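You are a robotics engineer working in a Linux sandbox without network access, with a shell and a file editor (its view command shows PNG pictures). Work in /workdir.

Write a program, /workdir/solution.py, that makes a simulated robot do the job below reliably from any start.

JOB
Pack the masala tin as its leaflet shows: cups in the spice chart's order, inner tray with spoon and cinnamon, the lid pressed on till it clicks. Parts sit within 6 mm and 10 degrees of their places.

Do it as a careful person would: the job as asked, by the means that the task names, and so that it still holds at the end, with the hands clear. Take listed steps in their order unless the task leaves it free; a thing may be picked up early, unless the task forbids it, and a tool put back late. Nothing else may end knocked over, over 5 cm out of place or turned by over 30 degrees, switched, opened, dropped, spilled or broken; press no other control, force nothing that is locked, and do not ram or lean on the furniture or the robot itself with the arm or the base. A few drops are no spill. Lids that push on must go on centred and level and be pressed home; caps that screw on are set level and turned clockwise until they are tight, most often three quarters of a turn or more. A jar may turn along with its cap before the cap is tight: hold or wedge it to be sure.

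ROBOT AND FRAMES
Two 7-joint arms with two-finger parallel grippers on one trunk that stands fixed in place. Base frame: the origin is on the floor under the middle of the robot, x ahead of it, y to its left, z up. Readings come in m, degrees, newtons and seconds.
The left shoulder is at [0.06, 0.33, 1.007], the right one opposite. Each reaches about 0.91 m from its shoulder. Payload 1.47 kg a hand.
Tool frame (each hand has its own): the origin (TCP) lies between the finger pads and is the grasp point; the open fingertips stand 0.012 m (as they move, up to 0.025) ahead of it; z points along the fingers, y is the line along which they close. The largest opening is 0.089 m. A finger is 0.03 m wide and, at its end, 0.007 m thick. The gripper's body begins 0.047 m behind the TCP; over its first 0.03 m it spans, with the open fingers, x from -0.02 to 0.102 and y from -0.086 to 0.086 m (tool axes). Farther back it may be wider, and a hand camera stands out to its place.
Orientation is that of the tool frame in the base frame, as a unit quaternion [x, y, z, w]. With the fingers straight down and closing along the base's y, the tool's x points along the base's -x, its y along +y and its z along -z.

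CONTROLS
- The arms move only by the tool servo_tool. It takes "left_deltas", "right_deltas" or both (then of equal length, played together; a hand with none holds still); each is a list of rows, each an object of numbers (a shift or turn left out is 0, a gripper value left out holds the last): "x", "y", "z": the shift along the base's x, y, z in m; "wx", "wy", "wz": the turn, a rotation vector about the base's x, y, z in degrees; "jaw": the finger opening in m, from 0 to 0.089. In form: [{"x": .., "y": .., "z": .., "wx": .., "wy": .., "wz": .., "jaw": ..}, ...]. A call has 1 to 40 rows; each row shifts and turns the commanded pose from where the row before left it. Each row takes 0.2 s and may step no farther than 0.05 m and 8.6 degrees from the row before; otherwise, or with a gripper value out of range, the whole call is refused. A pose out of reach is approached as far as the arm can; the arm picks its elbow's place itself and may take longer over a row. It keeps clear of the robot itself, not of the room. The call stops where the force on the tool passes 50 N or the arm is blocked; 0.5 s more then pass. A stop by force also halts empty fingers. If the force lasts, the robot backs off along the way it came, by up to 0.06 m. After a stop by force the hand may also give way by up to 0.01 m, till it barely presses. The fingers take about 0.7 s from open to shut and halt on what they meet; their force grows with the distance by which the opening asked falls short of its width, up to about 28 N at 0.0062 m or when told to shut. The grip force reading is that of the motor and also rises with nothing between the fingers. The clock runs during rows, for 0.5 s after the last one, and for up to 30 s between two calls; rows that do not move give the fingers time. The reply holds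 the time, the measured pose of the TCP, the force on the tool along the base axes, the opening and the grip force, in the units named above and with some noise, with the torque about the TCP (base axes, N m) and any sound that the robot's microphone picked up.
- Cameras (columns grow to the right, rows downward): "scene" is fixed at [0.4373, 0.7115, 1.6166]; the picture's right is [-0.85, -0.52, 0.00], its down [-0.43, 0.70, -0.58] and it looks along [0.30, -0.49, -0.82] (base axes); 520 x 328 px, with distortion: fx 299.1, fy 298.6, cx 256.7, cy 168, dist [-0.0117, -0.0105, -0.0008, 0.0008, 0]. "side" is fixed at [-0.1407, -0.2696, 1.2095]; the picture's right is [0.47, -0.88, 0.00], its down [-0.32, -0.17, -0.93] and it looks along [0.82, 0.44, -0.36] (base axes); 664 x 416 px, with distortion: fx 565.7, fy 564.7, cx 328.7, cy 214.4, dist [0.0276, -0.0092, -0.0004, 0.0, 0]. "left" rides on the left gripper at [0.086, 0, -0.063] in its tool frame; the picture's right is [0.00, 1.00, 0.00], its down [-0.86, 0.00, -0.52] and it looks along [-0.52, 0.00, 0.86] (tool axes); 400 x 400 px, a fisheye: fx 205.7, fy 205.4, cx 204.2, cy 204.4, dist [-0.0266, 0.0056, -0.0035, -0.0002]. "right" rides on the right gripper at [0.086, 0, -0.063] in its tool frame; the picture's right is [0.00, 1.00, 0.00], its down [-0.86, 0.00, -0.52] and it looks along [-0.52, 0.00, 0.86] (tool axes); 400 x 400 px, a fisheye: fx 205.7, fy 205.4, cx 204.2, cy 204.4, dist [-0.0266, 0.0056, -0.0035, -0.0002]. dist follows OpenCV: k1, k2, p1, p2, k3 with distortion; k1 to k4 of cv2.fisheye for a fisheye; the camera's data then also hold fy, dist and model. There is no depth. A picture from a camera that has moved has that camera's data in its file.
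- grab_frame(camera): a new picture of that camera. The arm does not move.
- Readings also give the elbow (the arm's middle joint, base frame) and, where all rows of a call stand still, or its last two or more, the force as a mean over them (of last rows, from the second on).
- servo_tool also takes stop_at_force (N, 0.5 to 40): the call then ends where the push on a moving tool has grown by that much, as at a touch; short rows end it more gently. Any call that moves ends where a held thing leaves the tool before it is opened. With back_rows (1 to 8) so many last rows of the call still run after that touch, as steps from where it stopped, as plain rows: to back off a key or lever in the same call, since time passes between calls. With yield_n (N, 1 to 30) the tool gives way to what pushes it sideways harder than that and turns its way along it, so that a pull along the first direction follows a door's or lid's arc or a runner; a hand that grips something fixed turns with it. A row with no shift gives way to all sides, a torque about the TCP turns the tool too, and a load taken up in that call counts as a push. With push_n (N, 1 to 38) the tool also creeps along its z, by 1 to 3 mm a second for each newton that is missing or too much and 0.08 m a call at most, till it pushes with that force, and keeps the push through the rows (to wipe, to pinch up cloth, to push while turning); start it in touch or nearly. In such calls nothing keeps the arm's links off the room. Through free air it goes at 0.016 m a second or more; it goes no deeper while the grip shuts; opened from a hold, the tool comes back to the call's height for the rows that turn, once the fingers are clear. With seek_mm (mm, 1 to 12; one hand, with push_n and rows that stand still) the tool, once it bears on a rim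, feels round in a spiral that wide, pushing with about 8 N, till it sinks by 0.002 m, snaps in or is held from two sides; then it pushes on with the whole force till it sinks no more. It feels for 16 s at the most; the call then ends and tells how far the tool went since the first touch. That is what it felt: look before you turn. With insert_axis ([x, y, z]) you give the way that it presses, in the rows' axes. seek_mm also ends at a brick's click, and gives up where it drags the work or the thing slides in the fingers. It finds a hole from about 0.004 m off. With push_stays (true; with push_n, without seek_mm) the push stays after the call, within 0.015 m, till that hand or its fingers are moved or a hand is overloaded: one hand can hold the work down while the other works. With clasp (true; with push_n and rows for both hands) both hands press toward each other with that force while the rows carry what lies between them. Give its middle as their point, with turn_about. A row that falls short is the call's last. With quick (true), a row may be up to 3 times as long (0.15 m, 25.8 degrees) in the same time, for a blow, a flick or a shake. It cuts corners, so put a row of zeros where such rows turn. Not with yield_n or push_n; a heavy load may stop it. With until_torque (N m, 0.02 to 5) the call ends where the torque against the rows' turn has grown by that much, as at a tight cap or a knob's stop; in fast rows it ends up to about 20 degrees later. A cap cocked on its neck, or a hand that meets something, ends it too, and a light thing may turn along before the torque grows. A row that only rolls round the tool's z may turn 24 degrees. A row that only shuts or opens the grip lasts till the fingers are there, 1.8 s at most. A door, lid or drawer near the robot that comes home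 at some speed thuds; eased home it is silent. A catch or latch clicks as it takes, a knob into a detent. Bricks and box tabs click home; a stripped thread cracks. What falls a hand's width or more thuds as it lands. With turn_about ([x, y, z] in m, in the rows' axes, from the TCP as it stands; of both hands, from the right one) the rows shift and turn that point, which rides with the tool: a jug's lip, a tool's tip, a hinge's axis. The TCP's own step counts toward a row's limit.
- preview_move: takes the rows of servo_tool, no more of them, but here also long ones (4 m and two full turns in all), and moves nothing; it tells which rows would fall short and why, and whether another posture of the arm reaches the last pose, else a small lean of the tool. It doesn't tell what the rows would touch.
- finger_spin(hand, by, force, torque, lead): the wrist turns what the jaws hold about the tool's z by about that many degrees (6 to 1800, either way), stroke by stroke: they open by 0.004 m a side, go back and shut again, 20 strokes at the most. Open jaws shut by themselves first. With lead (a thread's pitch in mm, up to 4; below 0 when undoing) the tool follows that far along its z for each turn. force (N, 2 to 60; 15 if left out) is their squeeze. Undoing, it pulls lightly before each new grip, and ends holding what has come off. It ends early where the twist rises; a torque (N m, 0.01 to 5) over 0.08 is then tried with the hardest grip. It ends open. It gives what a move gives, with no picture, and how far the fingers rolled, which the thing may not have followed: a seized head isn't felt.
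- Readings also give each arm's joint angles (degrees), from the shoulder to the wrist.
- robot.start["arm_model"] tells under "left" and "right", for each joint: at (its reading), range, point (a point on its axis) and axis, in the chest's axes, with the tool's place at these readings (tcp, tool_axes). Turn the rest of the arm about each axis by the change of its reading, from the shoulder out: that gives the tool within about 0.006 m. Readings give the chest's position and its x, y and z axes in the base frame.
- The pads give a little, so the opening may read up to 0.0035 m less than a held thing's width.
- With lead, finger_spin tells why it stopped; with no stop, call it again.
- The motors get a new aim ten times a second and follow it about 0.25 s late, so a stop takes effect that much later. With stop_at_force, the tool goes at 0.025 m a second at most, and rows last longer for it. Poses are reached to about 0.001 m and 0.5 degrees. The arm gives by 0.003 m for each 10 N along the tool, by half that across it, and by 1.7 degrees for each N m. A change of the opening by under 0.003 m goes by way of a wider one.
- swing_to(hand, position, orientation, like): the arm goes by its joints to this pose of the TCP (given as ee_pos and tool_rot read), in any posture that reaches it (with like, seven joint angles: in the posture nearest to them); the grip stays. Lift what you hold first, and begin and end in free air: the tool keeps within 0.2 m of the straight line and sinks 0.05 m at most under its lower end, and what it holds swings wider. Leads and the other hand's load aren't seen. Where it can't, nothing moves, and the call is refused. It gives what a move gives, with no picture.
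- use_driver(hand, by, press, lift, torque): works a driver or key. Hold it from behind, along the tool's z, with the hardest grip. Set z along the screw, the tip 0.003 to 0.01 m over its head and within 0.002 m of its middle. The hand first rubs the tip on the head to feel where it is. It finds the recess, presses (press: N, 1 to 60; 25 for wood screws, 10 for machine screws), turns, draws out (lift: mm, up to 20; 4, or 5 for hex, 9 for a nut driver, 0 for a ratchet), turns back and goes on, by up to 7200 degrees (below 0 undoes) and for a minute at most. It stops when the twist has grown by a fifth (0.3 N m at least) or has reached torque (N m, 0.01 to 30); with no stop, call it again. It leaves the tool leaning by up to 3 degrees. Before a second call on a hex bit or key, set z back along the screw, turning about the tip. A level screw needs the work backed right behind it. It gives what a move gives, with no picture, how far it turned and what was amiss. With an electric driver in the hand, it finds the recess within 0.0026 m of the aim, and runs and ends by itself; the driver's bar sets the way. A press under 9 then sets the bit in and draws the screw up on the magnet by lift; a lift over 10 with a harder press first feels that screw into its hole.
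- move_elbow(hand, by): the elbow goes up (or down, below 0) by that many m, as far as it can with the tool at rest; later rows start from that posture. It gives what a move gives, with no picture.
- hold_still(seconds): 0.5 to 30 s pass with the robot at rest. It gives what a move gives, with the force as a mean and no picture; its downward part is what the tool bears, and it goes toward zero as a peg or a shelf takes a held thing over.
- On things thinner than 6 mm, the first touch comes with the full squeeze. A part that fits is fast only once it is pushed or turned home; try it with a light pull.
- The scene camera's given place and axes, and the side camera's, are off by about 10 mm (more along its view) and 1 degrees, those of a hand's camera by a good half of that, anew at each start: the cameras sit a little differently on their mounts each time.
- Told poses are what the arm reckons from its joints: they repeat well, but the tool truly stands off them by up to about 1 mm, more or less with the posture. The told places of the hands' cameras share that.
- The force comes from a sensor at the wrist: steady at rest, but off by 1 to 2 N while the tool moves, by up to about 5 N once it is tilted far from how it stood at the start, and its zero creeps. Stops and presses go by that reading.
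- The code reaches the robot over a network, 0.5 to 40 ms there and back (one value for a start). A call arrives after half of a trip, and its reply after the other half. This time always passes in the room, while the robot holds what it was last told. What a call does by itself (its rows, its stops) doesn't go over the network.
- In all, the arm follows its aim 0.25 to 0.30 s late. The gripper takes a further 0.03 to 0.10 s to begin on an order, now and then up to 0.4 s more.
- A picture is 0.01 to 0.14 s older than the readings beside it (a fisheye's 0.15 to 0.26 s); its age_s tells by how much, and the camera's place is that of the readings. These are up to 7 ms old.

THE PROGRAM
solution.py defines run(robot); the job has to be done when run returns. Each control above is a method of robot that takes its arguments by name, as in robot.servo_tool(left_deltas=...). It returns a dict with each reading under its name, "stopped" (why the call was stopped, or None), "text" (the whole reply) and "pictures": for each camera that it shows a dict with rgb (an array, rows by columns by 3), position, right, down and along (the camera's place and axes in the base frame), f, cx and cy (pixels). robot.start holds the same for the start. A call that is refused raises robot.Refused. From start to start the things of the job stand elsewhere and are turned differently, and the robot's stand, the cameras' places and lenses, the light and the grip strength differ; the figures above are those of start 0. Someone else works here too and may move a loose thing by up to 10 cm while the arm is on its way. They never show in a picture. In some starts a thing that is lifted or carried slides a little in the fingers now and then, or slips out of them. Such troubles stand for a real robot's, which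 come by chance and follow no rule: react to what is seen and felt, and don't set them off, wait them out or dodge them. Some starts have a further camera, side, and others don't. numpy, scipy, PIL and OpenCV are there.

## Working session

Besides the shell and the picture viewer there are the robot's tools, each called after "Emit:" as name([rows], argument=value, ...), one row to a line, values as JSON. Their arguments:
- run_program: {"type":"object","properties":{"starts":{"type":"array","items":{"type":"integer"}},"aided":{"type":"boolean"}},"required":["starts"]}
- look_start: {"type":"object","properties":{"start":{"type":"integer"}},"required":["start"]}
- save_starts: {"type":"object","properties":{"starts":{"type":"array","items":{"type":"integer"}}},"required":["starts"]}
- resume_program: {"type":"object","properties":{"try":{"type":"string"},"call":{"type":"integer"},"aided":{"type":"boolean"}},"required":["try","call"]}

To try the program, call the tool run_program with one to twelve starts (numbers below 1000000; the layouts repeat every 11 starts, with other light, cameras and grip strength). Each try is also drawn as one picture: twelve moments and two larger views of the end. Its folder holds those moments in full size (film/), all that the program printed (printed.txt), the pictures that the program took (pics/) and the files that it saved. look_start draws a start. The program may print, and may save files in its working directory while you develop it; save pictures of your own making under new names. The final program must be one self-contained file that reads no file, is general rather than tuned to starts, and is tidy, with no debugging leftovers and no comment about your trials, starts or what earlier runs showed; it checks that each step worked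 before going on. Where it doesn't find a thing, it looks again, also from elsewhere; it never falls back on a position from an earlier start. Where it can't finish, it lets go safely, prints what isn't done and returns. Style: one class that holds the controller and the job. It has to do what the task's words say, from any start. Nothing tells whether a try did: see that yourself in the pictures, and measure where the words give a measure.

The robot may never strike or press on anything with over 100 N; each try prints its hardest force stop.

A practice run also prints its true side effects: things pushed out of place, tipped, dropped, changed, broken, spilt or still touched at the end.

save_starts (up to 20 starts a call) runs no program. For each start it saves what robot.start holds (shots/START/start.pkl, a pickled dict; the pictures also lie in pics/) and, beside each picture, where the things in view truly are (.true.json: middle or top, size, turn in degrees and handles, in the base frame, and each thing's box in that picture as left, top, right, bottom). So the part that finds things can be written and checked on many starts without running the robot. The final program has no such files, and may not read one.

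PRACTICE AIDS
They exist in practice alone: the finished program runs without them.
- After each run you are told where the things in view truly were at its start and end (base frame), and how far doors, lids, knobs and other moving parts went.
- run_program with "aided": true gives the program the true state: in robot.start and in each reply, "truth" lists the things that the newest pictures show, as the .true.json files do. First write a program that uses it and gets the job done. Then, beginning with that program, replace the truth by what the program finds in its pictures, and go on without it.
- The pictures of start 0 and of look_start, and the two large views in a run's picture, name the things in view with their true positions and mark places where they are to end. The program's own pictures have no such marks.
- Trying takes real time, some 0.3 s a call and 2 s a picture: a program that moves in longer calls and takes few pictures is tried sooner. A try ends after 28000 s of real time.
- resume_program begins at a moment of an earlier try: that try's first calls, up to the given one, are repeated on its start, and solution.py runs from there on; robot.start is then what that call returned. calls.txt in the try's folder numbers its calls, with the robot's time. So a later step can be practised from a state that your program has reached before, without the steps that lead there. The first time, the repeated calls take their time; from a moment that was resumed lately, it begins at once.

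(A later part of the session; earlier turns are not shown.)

```bash
cd /workdir && wc -l core.py job.py dbg.py && cat core.py
```

```text
  538 core.py
  532 job.py
   59 dbg.py
 1129 total
"""Packs the masala tin as its leaflet shows, by sight of the two hand cameras and by touch.

The left hand puts every part in; the right hand brings it the parts that it cannot reach.
Lengths are in metres, angles in degrees, places in the base frame.
"""
import functools
import itertools
from types import SimpleNamespace

import cv2
import numpy as np
from scipy.ndimage import gaussian_filter1d
from scipy.optimize import least_squares, minimize
from scipy.spatial.transform import Rotation

# ---------------------------------------------------------------- the room and the robot

TABLE = 0.74
TABLE_X, TABLE_Y = (0.50, 0.88), (-0.48, 0.76)  # the table's top in front of the leaflet and the chart
LEAFLET_LEAN = 0.52
SHOULDERS = {'left': np.array([0.06, 0.33, 1.007]), 'right': np.array([0.06, -0.33, 1.007])}
PARKS = {'left': np.array([0.56, 0.40, 0.94]), 'right': np.array([0.55, -0.33, 0.95])}
ELBOW_UP = [0, -10, 0, 125, 0, 55, 0]
CAMERA = np.array([0.086, 0.0, -0.063])
OPEN = 0.089
HALF_PAD = 0.015
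# Where the cameras look over the table from: hand, the camera's place, the tool's yaw.
STANDS = [('left', (0.67, 0.52, 1.03), 10), ('left', (0.64, 0.40, 0.98), 80), ('left', (0.67, 0.28, 1.03), 0),
          ('left', (0.67, 0.04, 1.03), -20), ('left', (0.65, 0.10, 0.98), -80),
          ('right', (0.65, -0.26, 0.98), -70), ('right', (0.68, -0.28, 1.03), 0),
          ('right', (0.68, -0.08, 1.03), 20), ('right', (0.64, -0.05, 0.98), 80)]

# ---------------------------------------------------------------- the tin and its parts

TIN_FLOOR, CUP_RIMS, TIN_RIM = TABLE + 0.004, TABLE + 0.040, TABLE + 0.062
TIN_INSIDE = 0.0876
CARRY = TIN_RIM + 0.014
# The spice chart: each cup's bearing from the tin's middle, counted from straight ahead; the salt stands in the middle.
CHART = {'turmeric': 0, 'mustard': 60, 'chilli': 120, 'cardamom': 180, 'clove': -120, 'coriander': -60}
CHART_RADIUS = 0.0575
FRAMES = {'spoon': 0.042, 'cinnamon': -0.042}
CUPS = ('chilli', 'mustard', 'turmeric', 'salt', 'coriander', 'clove', 'cardamom')
STEPS = CUPS + ('tray', 'cinnamon', 'spoon', 'lid')
# radius, height: its bulk; seat: the level of its foot when packed; ring: height and radius of the edge it is seen by;
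# width, opening, hold: the fingers' gap on it and on the way to it, and their tips' height; repeat: the turn that leaves it alike.
PARTS = {name: SimpleNamespace(radius=0.0277, height=0.036, seat=TIN_FLOOR, ring=(0.0355, 0.0269),
                               width=0.0545, opening=0.075, hold=0.026, repeat=None) for name in CUPS}
PARTS.update(
    tin=SimpleNamespace(radius=0.091, height=0.062, seat=TABLE, ring=(0.0615, 0.0884)),
    tray=SimpleNamespace(radius=0.086, height=0.019, seat=CUP_RIMS, ring=(0.0115, 0.085),
                         width=0.017, opening=0.036, hold=0.006, repeat=180),
    cinnamon=SimpleNamespace(radius=0.039, height=0.012, seat=CUP_RIMS + 0.003,
                             width=0.023, opening=0.045, hold=0.002, repeat=180),
    spoon=SimpleNamespace(radius=0.039, height=0.011, seat=CUP_RIMS + 0.003,
                          width=0.012, opening=0.036, hold=0.002, repeat=360),
    lid=SimpleNamespace(radius=0.094, height=0.038, seat=TABLE + 0.052, ring=(0.013, 0.0941),
                        width=0.029, opening=0.05, hold=0.022, repeat=None))
# Colours are logarithms relative to the table's wood: brightness, red - green, green - blue; for spices also graininess.
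SPICES = {'chilli': (-0.35, 0.56, -0.08, 0.05), 'mustard': (-0.65, -0.20, -0.19, 0.07), 'turmeric': (0.40, 0.04, 0.68, 0.05),
          'salt': (0.80, -0.24, -0.17, 0.05), 'coriander': (0.0, -0.11, 0.13, 0.18), 'clove': (-0.35, 0.05, -0.05, 0.09),
          'cardamom': (0.0, -0.47, 0.34, 0.15)}
SPICE_SPREAD = (0.3, 0.07, 0.08, 0.08)
# For the long parts: the mix of the channels in which each stands out, and its own colour.
STICKS = {'cinnamon': ((-0.1, 2.0, -0.75), (-0.13, 0.15, 0.08)), 'spoon': ((0.03, -0.6, 1.0), (0.38, -0.03, 0.17))}
STICK_SPREAD = (0.35, 0.07, 0.1)
# Kinds of round edges: the channel and the derivative that show it, their gain, and how far outside the ring it lies.
EDGES = {'rim': ('bright', 2, -180, 0.0), 'disc': ('bright', 1, -35, 0.0),
         'salt': ('grey', 1, -35, 0.0012), 'spice': ('blue', 1, 20, -0.0011)}


# ---------------------------------------------------------------- geometry

def heading(degrees):
    angle = np.radians(degrees)
    return np.stack([np.cos(angle), np.sin(angle)], -1)


def bearing(vector):
    return float(np.degrees(np.arctan2(vector[1], vector[0])))


def wrapped(degrees, repeat=360):
    return (degrees + repeat / 2) % repeat - repeat / 2


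def turned(points, degrees):
    cos, sin = heading(degrees)
    return np.asarray(points) @ np.array([[cos, sin], [-sin, cos]])


def length(vectors):
    return np.linalg.norm(vectors, axis=-1)


def at_height(xy, z):
    xy = np.asarray(xy, float)
    return np.concatenate([xy, np.broadcast_to(z, xy.shape[:-1])[..., None]], -1)


def square(half, step):
    side = np.arange(-np.ceil(half / step), np.ceil(half / step) + 1) * step
    return np.dstack(np.meshgrid(side, side, indexing='ij'))


def on_table(xy, margin=0.0):
    x, y = xy[..., 0], xy[..., 1]
    return (x > TABLE_X[0] + margin) & (x < TABLE_X[1] - margin) & (y > TABLE_Y[0] + margin) & (y < TABLE_Y[1] - margin)


def tool_axes(yaw, tilt):
    """Fingers down, the camera's side toward yaw, and the fingers leaning that way by tilt."""
    return Rotation.from_euler('ZYX', [yaw, -tilt, 180], degrees=True).as_matrix()


def finger_length(gap):
    """How far the fingertips stand ahead of the TCP at this opening."""
    return np.sqrt(0.055 ** 2 - (gap / 2 - 0.009) ** 2) - 0.0304


def corner_drop(tilt):
    """How far the lower corner of a leaning fingertip lies under its middle."""
    return HALF_PAD * np.sin(np.radians(abs(tilt)))


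def gripper_boxes(gap):
    """The extents, in tool axes, of the gripper's body and of each finger's pad, rib and links."""
    tip, inner = finger_length(gap), gap / 2
    boxes = [((-0.021, 0.021), (-0.06, 0.06), (-0.077, -0.047))]
    for side in (1, -1):
        boxes += [((-HALF_PAD, HALF_PAD), (side * inner, side * (inner + 0.007)), (tip - 0.045, tip)),
                  ((-0.008, 0.008), (side * inner, side * (inner + 0.014)), (tip - 0.045, tip - 0.008)),
                  ((-0.014, 0.014), (side * inner, side * (inner + 0.041)), (-0.06, tip - 0.045))]
    return boxes


@functools.lru_cache
def gripper_points(gap):
    """Points all over the gripper and its camera, in tool axes."""
    boxes = gripper_boxes(gap) + [((0.02, 0.102), (-0.04, 0.04), (-0.077, -0.047))]
    return np.array([point for box in boxes for point in itertools.product(*(np.linspace(*span, 5) for span in box))])


def ahead(hand, point):
    """The yaw at which a hand points from its shoulder to this place."""
    return bearing(point[:2] - SHOULDERS[hand][:2])


def in_reach(hand, tcp, tool, spare=0.0):
    """Whether the arm gets its wrist to where this pose needs it, with so much to spare."""
    wrist = tcp - 0.247 * tool[:, 2] - SHOULDERS[hand]
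    along = wrist @ tool[:, 2]
    return np.hypot(along, np.sqrt(wrist @ wrist - along ** 2) - 0.076) < 0.634 - spare


def make_hold(name, twist, tilt):
    """A way to hold a part: the tool's yaw against the part's, its tilt, and the part's foot in tool axes."""
    part, by_ends = PARTS[name], name == 'spoon' and 45 < abs(twist) < 135
    width, opening, height = (0.076, OPEN, 0.001) if by_ends else (part.width, part.opening, part.hold)
    tip = [-0.005 * (name == 'spoon') * np.cos(np.radians(twist)), 0, height + (name not in CUPS) * corner_drop(tilt)]
    return SimpleNamespace(name=name, twist=twist, tilt=tilt, by_ends=by_ends, width=width, opening=opening,
                           offset=[0, 0, finger_length(width)] - tip @ tool_axes(0, tilt))


def pose_for(hold, xy, base, yaw):
    """The tool's pose, at this yaw, that has the held part's foot at this place."""
    tool = tool_axes(yaw, hold.tilt)
    return at_height(xy, base) - tool @ hold.offset, tool


def can_work(hand, hold, xy, base, yaw, spare=0.0):
    """Whether a hand can lift a part from this place, clear of the wall, the leaflet and the parked hand."""
    tcp, tool = pose_for(hold, xy, base, yaw)
    if abs(yaw) > 110 or not all(in_reach(hand, tcp + [0, 0, lift], tool, spare) for lift in (0, CARRY - base)):
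        return False
    x, y, z = (tcp + gripper_points(OPEN) @ tool.T).T
    own_side = tcp[1] > -0.17 if hand == 'left' else tcp[1] < 0.17
    return own_side and y.min() > TABLE_Y[0] and np.all(x < TABLE_X[1] + LEAFLET_LEAN * (z - TABLE))


# ---------------------------------------------------------------- pictures

def camera_pose(view, mount):
    """The camera's true place and axes, given the error of its mount (shift and turn in its own axes)."""
    return view.told_place + view.told_axes @ mount[:3], view.told_axes @ Rotation.from_rotvec(mount[3:]).as_matrix()


def project(view, points):
    seen = (points - view.place) @ view.axes
    radius = np.hypot(seen[..., 0], seen[..., 1]) + 1e-12
    angle = np.arctan2(radius, seen[..., 2])
    bent = angle * np.polyval(view.lens, angle ** 2)
    return (seen[..., :2] * (bent / radius)[..., None] * view.focal + view.centre).astype(np.float32)


def rays(view, pixels):
    """The directions of pixels in the camera's axes."""
    flat = (pixels - view.centre) / view.focal
    angle = bent = length(flat) + 1e-12
    for _ in range(6):
        angle = bent / np.polyval(view.lens, angle ** 2)
    return np.concatenate([flat * (np.sin(angle) / bent)[..., None], np.cos(angle)[..., None]], -1)


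def read(image, pixels):
    return cv2.remap(image, pixels[..., 0], pixels[..., 1], cv2.INTER_LINEAR)


def is_free(view, pixels):
    return read(view.free, pixels) > 0.99


def hide(view, points):
    """Marks the part of the picture that a body with these corners covers."""
    hull = cv2.convexHull(project(view, points.reshape(-1, 3)).round().astype(np.int32))
    cv2.fillConvexPoly(view.free, hull, 0.0)
    cv2.polylines(view.free, [hull], True, 0.0, 6)


def make_view(picture, hand, tcp, tool, gap, mount):
    """A hand camera's picture with its geometry, the pixels free of the gripper, and colours relative to the wood."""
    left, _, right = np.linalg.svd(np.column_stack([picture['right'], picture['down'], picture['along']]))
    view = SimpleNamespace(hand=hand, told_place=np.array(picture['position']), told_axes=left @ right,
                           focal=np.array([picture['f'], picture['fy']]), centre=np.array([picture['cx'], picture['cy']]),
                           lens=np.r_[picture['dist'][::-1], 1.0])
    view.place, view.axes = camera_pose(view, mount)
    rgb = np.asarray(picture['rgb'], np.float32)
    pixels = np.dstack(np.meshgrid(np.arange(rgb.shape[1]), np.arange(rgb.shape[0]))).astype(np.float32)
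    view.free = (length(pixels - view.centre) < 1.02 * view.focal[0]).astype(np.float32)
    for box in gripper_boxes(gap):
        hide(view, tcp + np.array(list(itertools.product(*box))) @ tool.T)
    view.bright = np.log(rgb @ np.float32([0.2, 0.4, 0.4]) + 12)
    red, green, blue = np.moveaxis(np.log(cv2.GaussianBlur(rgb, (0, 0), 0.7) + 8), -1, 0)
    view.blue = np.sqrt(rgb[..., 2] / 16)
    view.colour = np.dstack([green, red - green, green - blue])
    way, colour = rays(view, pixels[::4, ::4]) @ view.axes.T, view.colour[::4, ::4]
    ground = view.place + way * (TABLE - view.place[2]) / np.minimum(way[..., 2:], -1e-3)
    table = (view.free[::4, ::4] > 0) & on_table(ground)
    wood = table & (colour[..., 1] > 0.12) & (colour[..., 2] > 0.08)
    view.colour -= np.median(colour[wood if wood.sum() > 50 else view.free[::4, ::4] > 0], axis=0)
    view.grey = view.colour @ np.float32([0.2, -2.3, -1.3])
    return view


def pixel_size(view, point):
    return length(point - view.place) / view.focal[0]


def slant(view, xy, z):
    """The tangent of the angle between the line of sight to a point and the vertical."""
    return length(xy - view.place[:2]) / (view.place[2] - z)


def top_view(view, z, coarseness):
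    """A grid on the level z over the part of the table that the camera sees steeply, its step and its pixels."""
    height = view.place[2] - z
    step = coarseness * height / view.focal[0]
    x, y = (np.arange(max(low - 0.05, middle - 1.5 * height), min(high + 0.08, middle + 1.5 * height), step)
            for (low, high), middle in zip((TABLE_X, TABLE_Y), view.place))
    grid = np.dstack(np.meshgrid(x, y, indexing='ij'))
    return grid, step, project(view, at_height(grid, z))


def correlate(image, kernel):
    return cv2.filter2D(image.astype(np.float32), -1, kernel.astype(np.float32), borderType=cv2.BORDER_CONSTANT)


def peaks(score, least, apart, most):
    """Indices of the highest local maxima."""
    score, size = score.astype(np.float32), 2 * int(apart) + 1
    found = np.argwhere((score >= cv2.dilate(score, np.ones((size, size), np.uint8))) & (score > least))
    return sorted(map(tuple, found), key=lambda index: -score[index])[:most]


def patch(view, xy, z, inner, outer):
    """The colours of the visible part of an annulus."""
    offsets = square(outer, outer / 10)
    pixels = project(view, at_height(xy + offsets, z))
    return read(view.colour, pixels)[(length(offsets) >= inner) & (length(offsets) <= outer) & is_free(view, pixels)]


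def ring_candidates(view, z, radius, slack, most):
    """Middles round which thin bright lines run in a circle of about this radius."""
    grid, step, pixels = top_view(view, z, 1.0)
    smooth = cv2.GaussianBlur(read(view.bright, pixels), (0, 0), 1.1)
    xx, xy, yy = (cv2.Sobel(smooth, cv2.CV_32F, across, 2 - across, ksize=3) / 4 for across in (0, 1, 2))
    skew = np.hypot(xx - yy, 2 * xy) + 1e-9
    vote = is_free(view, pixels) * np.clip((skew - xx - yy) / 0.04, 0, 1) / skew
    offsets = square(radius + 3 * (slack + step), step)
    band = np.exp(-0.5 * ((length(offsets) - radius) / max(slack, step)) ** 2)
    twice = 2 * np.arctan2(offsets[..., 1], offsets[..., 0])
    votes = correlate(vote * (yy - xx), band * np.cos(twice)) - correlate(vote * 2 * xy, band * np.sin(twice))
    score = votes * step / (5 * np.pi * radius) * on_table(grid)
    return [grid[index] for index in peaks(score, 0.15, 0.5 * radius / step, most)]


def fit_ring(view, xy, z, radius, reach, stretch, kind='rim'):
    """The edge of this kind within reach of a level circle; its radius may be off by stretch."""
    channel, order, gain, outset = EDGES[kind]
    normals = heading(np.arange(0, 360, 4))
    modes = np.column_stack([normals, np.ones(len(normals))])
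    step = pixel_size(view, at_height(xy, z)) / 3
    circle, rows = np.r_[xy, radius + outset], np.arange(len(normals))
    for shift, grow in ((reach, stretch), (4 * step, min(stretch, 3 * step))):
        middle = int((1.42 * shift + grow) / step) + 14
        across = np.arange(-middle, middle + 1) * step
        pixels = project(view, at_height(circle[:2] + normals[:, None] * (circle[2] + across)[None, :, None], z))
        free = is_free(view, pixels)
        response = gain * gaussian_filter1d(read(getattr(view, channel), pixels), 3.0, axis=1, order=order) * free
        tries = np.stack(np.meshgrid(*(np.linspace(-span, span, 2 * int(np.clip(span / step / 2, 3, 12)) + 1)
                                       for span in (shift, shift, grow))), -1).reshape(-1, 3)
        columns = np.rint(tries @ modes.T / step).astype(int) + middle
        scores = np.tanh(response)[rows, columns].mean(1)
        best = scores.argmax()
        origin, circle = circle, circle + tries[best]
    window = response[rows[:, None], columns[best][:, None] + np.arange(-4, 5)]
    top = window[:, 1:-1].argmax(1) + 1
    before, peak, after = (window[rows, top + k] for k in (-1, 0, 1))
    good = (peak > 0.3) & (peak >= before) & (peak >= after)
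    fraction = np.clip(0.5 * (before - after) / np.minimum(before - 2 * peak + after, -1e-9), -1, 1)
    outward = (columns[best] - middle + top - 4 + fraction) * step
    unknowns = 3 if stretch else 2
    for _ in range(4):
        miss = outward - modes @ (circle - origin)
        root = np.sqrt(good * np.tanh(np.abs(peak)) / (1 + (miss / (1.5 * step)) ** 2))
        circle[:unknowns] += np.linalg.lstsq(modes[:, :unknowns] * root[:, None], miss * root, rcond=0.05)[0]
    good &= np.abs(outward - modes @ (circle - origin)) < 2.5 * step
    edge = project(view, at_height(origin[:2] + normals * (origin[2] + outward)[:, None], z))[good]
    seen = free[rows, columns[best]].mean()
    return SimpleNamespace(xy=circle[:2], radius=circle[2] - outset, score=scores[best] / max(seen, 0.3),
                           seen=seen, edge=edge)


def spice_in(view, xy, rim):
    """The spice that a cup holds, or None if its colour is like none of them."""
    colours = patch(view, xy, rim - 0.009, 0.0, 0.013)
    if len(colours) < 100:
        return None
    looks = np.r_[np.median(colours, axis=0), colours[:, 0].std()]
    misfit = {name: length((looks - usual) / SPICE_SPREAD) for name, usual in SPICES.items()}
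    name = min(misfit, key=misfit.get)
    return name if misfit[name] < 4.5 else None


def sighting(view, name, base, fit, yaw=0.0):
    """A thing as one picture shows it; its rank is higher for a clear, whole and steep sight."""
    return SimpleNamespace(name=name, xy=fit.xy, base=base, yaw=yaw, upright=True, lost=False, fit=fit, view=view,
                           rank=fit.score * np.sqrt(fit.seen) - 0.15 * slant(view, fit.xy, base))


def fit_cup(view, name, xy, base, reach):
    """A cup's top. Among steel a spice's own border is clearer than the rim, and on the wood the salt's may be."""
    height, radius = PARTS[name].ring
    fit = fit_ring(view, xy, base + height, radius, reach, 0.002, 'rim' if name == 'salt' or base == TABLE else 'spice')
    if name == 'salt' and base == TABLE and fit.score < 0.65:
        fit = fit_ring(view, xy, base + height, radius, reach, 0.002, 'salt')
    return fit


def see_cups(view, base, doubt=0.0, expected=()):
    """The cups on this level, sought also where they are expected. doubt is the share by which sizes may seem wrong."""
    height, radius = PARTS['salt'].ring
    rim, found = base + height, []
    places = [(xy, 0.003) for xy in ring_candidates(view, rim, radius, 0.001, 12)]
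    for xy, reach in places + [(thing.xy, 0.006) for thing in expected]:
        name = spice_in(view, xy, rim)
        if name and slant(view, xy, rim) < 1.15:
            fit = fit_cup(view, name, xy, base, reach)
            if (fit.score > (0.45 if (name, base) == ('salt', TIN_FLOOR) else 0.65) and fit.seen > 0.55
                    and abs(fit.radius - radius) < 0.002 + doubt * radius):
                found.append(sighting(view, name, base, fit))
    return found


def see_discs(view, name, base, doubt=0.0, share=0.55):
    """The tin, the tray or the lid on this level, if at least this share of its edge is in sight."""
    height, radius = PARTS[name].ring
    slack, found = 0.0015 + doubt * radius, []
    for xy in ring_candidates(view, base + height, radius, 0.002, 3):
        fit = fit_ring(view, xy, base + height, radius, 0.006, slack, kind='rim' if name == 'tin' else 'disc')
        if (fit.score > 0.68 and fit.seen > share and slant(view, fit.xy, base + height) < 1.1
                and abs(fit.radius - radius) < slack + 0.0005):
            found.append(sighting(view, name, base, fit))
    return found


def frames_yaw(view, xy, base):
    """The direction of the tray's two frames, or None if they do not stand out."""
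    along, across = np.linspace(-0.038, 0.038, 20), np.arange(-20, 21) * 0.0004
    lines = np.concatenate([np.dstack(np.meshgrid(along, offset + across, indexing='ij'))
                            for offset in (-0.0595, -0.025, 0.025, 0.0595)])
    blur = pixel_size(view, at_height(xy, base)) / 0.0004
    yaws, scores = np.arange(-90, 90, 0.5), []
    for yaw in yaws:
        pixels = project(view, at_height(xy + turned(lines, yaw), base + 0.005))
        bend = gaussian_filter1d(read(view.bright, pixels), blur, axis=1, order=2) * blur ** 2 * is_free(view, pixels)
        scores.append(np.mean(np.tanh(bend / 0.02).reshape(4, len(along), -1).mean(1)[:, 10:-10] ** 2))
    scores = gaussian_filter1d(scores, 2.0, mode='wrap')
    return yaws[scores.argmax()] if scores.max() > 3 * np.median(scores) else None


def see_packed_tray(view, middle):
    """The tray in the tin with this middle, known by its dark knob and its frames; or None."""
    height, radius = PARTS['tray'].ring
    fit = fit_ring(view, middle, CUP_RIMS + height, radius - 0.001, 0.003, 0.001, kind='disc')
    knob, around = (patch(view, fit.xy, CUP_RIMS + 0.017, *span)[:, 0] for span in ((0.0, 0.004), (0.016, 0.022)))
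    if len(knob) == 0 or len(around) == 0 or np.median(around) - np.median(knob) < 0.3:
        return None
    yaw = frames_yaw(view, fit.xy, CUP_RIMS)
    return None if yaw is None else sighting(view, 'tray', CUP_RIMS, fit, yaw)


def stick_shape(name, local):
    """How far points lie inside the outline of the cinnamon or the spoon (bowl toward +x), and how they stand out."""
    along, across = local[..., 0], np.abs(local[..., 1])
    if name == 'cinnamon':
        depth = np.minimum(0.037 - np.abs(along), 0.0115 - across)
        return depth, np.clip(depth / 0.002 + 0.5, 0, 1) * (1 + 0.5 * np.exp(-(across / 0.002) ** 2))
    depth = np.maximum(0.013 - np.hypot(along - 0.025, across), np.minimum(0.0055 - across, 0.026 - np.abs(along + 0.012)))
    return depth, np.clip(depth / 0.002 + 0.5, 0, 1)


def stick_candidates(view, name, z):
    """Places and turns at which the top view is most like the part's outline."""
    grid, step, pixels = top_view(view, z, 2.0)
    image = read(cv2.GaussianBlur(view.colour @ np.float32(STICKS[name][0]), (0, 0), 0.8), pixels) * is_free(view, pixels)
    offsets = square(0.047, step)
    best, turn = np.zeros(image.shape), np.zeros(image.shape)
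    for yaw in range(0, PARTS[name].repeat, 12):
        depth, shape = stick_shape(name, turned(offsets, -yaw))
        window = (depth > -0.008) / np.sum(depth > -0.008)
        shape = shape - np.sum(window * shape)
        spread = correlate(image ** 2, window) - correlate(image, window) ** 2
        score = correlate(image, window * shape) / np.sqrt((spread + 0.03 ** 2) * np.sum(window * shape ** 2))
        turn[score > best] = yaw
        best = np.maximum(best, score)
    return [(grid[index], turn[index]) for index in peaks(best * on_table(grid), 0.4, 0.02 / step, 3)]


def fit_stick(view, name, xy, yaw, z):
    """The place and turn near these at which the picture is most like the part's outline."""
    image = view.colour @ np.float32(STICKS[name][0])
    local = square(0.046, 0.0013)
    depth, shape = stick_shape(name, local)
    local, shape, depth = local[depth > -0.007][None], shape[depth > -0.007], depth[depth > -0.007]

    def pixels(pose):
        return project(view, at_height(pose[:2] / 1000 + turned(local, pose[2]), z))

    def unlikeness(pose):
        where = pixels(pose)
        (own, shared), (_, spread) = np.cov(shape, read(image, where)[0], aweights=read(view.free, where)[0] + 1e-6)
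        return -shared / np.sqrt(own * (spread + 0.02 ** 2) + 1e-12)

    start = np.r_[1000 * xy, yaw]
    best = minimize(unlikeness, start, method='Nelder-Mead',
                    options={'initial_simplex': start + 3 * np.eye(4, 3, -1), 'xatol': 0.1, 'fatol': 1e-3})
    free = is_free(view, pixels(best.x))[0]
    inside = read(view.colour, pixels(best.x))[0][free & (depth > 0.002)]
    misfit = length((np.median(inside, axis=0) - STICKS[name][1]) / STICK_SPREAD) if len(inside) else np.inf
    return SimpleNamespace(xy=best.x[:2] / 1000, yaw=wrapped(best.x[2], PARTS[name].repeat), score=-best.fun,
                           seen=free.mean(), misfit=misfit)


def shows_hollow(view, spoon):
    """Whether the spoon's bowl shows the bright rim that it has only when it lies the right way up."""
    bowl = spoon.xy + 0.025 * heading(spoon.yaw)
    return fit_ring(view, bowl, spoon.base + 0.0105, 0.012, 0.002, 0.0003).score > 0.56


def see_sticks(view, name, base, expected=()):
    """The cinnamon or the spoon on this level. Where it is expected, a fainter likeness will do."""
    z, found = base + 0.008, []
    places = [(xy, yaw, 0.74) for xy, yaw in stick_candidates(view, name, z)]
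    for xy, yaw, least in places + [(thing.xy, thing.yaw, 0.58) for thing in expected]:
        fits = [fit_stick(view, name, xy, yaw + flip, z) for flip in range(0, PARTS[name].repeat, 180)]
        fit = max(fits, key=lambda fit: fit.score)
        if fit.score > least and fit.misfit < 3.5 and fit.seen > 0.75 and slant(view, fit.xy, z) < 1.15:
            found.append(sighting(view, name, base, fit, fit.yaw))
            found[-1].upright = name != 'spoon' or shows_hollow(view, found[-1])
    return found


def see(view, name, base, expected=()):
    """The best sighting of a thing on this level, or None."""
    if name in CUPS:
        found = [cup for cup in see_cups(view, base, expected=expected) if cup.name == name]
    elif name in STICKS:
        found = see_sticks(view, name, base, expected)
    else:
        found = see_discs(view, name, base)
    best = max(found, key=lambda thing: thing.rank, default=None)
    if best and name == 'tray':
        best.yaw = frames_yaw(view, best.xy, base)
    return best if best and best.yaw is not None else None


def see_tin(view, expected):
    """The middle of the tin, or None. Where it is expected, a short stretch of its rim will do."""
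    height, radius = PARTS['tin'].ring
    fit = fit_ring(view, expected, TABLE + height, radius, 0.006, 0.0)
    found = [tin.xy for tin in see_discs(view, 'tin', TABLE, share=0.3)] + [fit.xy] * int(fit.score > 0.8)
    return min(found, key=lambda xy: length(xy - expected) // 0.01, default=None)


def see_round_things(view, doubt=0.0):
    """The cups, tin, tray and lid on the table. Of two discs in one place the clearer one counts."""
    discs = []
    for disc in sorted((disc for name in ('tin', 'tray', 'lid') for disc in see_discs(view, name, TABLE, doubt)),
                       key=lambda disc: -disc.fit.score):
        if all(length(disc.xy - other.xy) > 0.12 for other in discs):
            discs.append(disc)
    return discs + see_cups(view, TABLE, doubt)


def fit_mounts(sightings):
    """The errors of the two cameras' mounts with which all views agree best on the edges of the round things."""
    sightings = [seen for seen in sightings if seen.name != 'salt']
    places = {name: np.median([seen.xy for seen in sightings if seen.name == name], axis=0)
              for name in sorted({seen.name for seen in sightings})}
    edges = [(seen, list(places).index(seen.name), rays(seen.view, seen.fit.edge))
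             for seen in sightings if length(seen.xy - places[seen.name]) < 0.025]

    def misses(unknowns):
        mounts, middles = dict(zip(SHOULDERS, unknowns[:12].reshape(2, 6))), unknowns[12:].reshape(-1, 2)
        errors = [unknowns[:12] / np.tile([0.003] * 3 + [0.005] * 3, 2)]
        for seen, index, directions in edges:
            height, radius = PARTS[seen.name].ring
            place, axes = camera_pose(seen.view, mounts[seen.view.hand])
            way = directions @ axes.T
            distance = (TABLE + height - place[2]) / way[:, 2]
            miss = length(place[:2] + way[:, :2] * distance[:, None] - middles[index]) - radius
            errors.append(miss / distance * seen.view.focal[0])
        return np.concatenate(errors)

    start = np.r_[np.zeros(12), np.ravel(list(places.values()))]
    for loss in ('soft_l1', 'cauchy'):
        start = least_squares(misses, start, loss=loss, f_scale=0.5, x_scale=0.001, max_nfev=40).x
    return dict(zip(SHOULDERS, start[:12].reshape(2, 6)))
```

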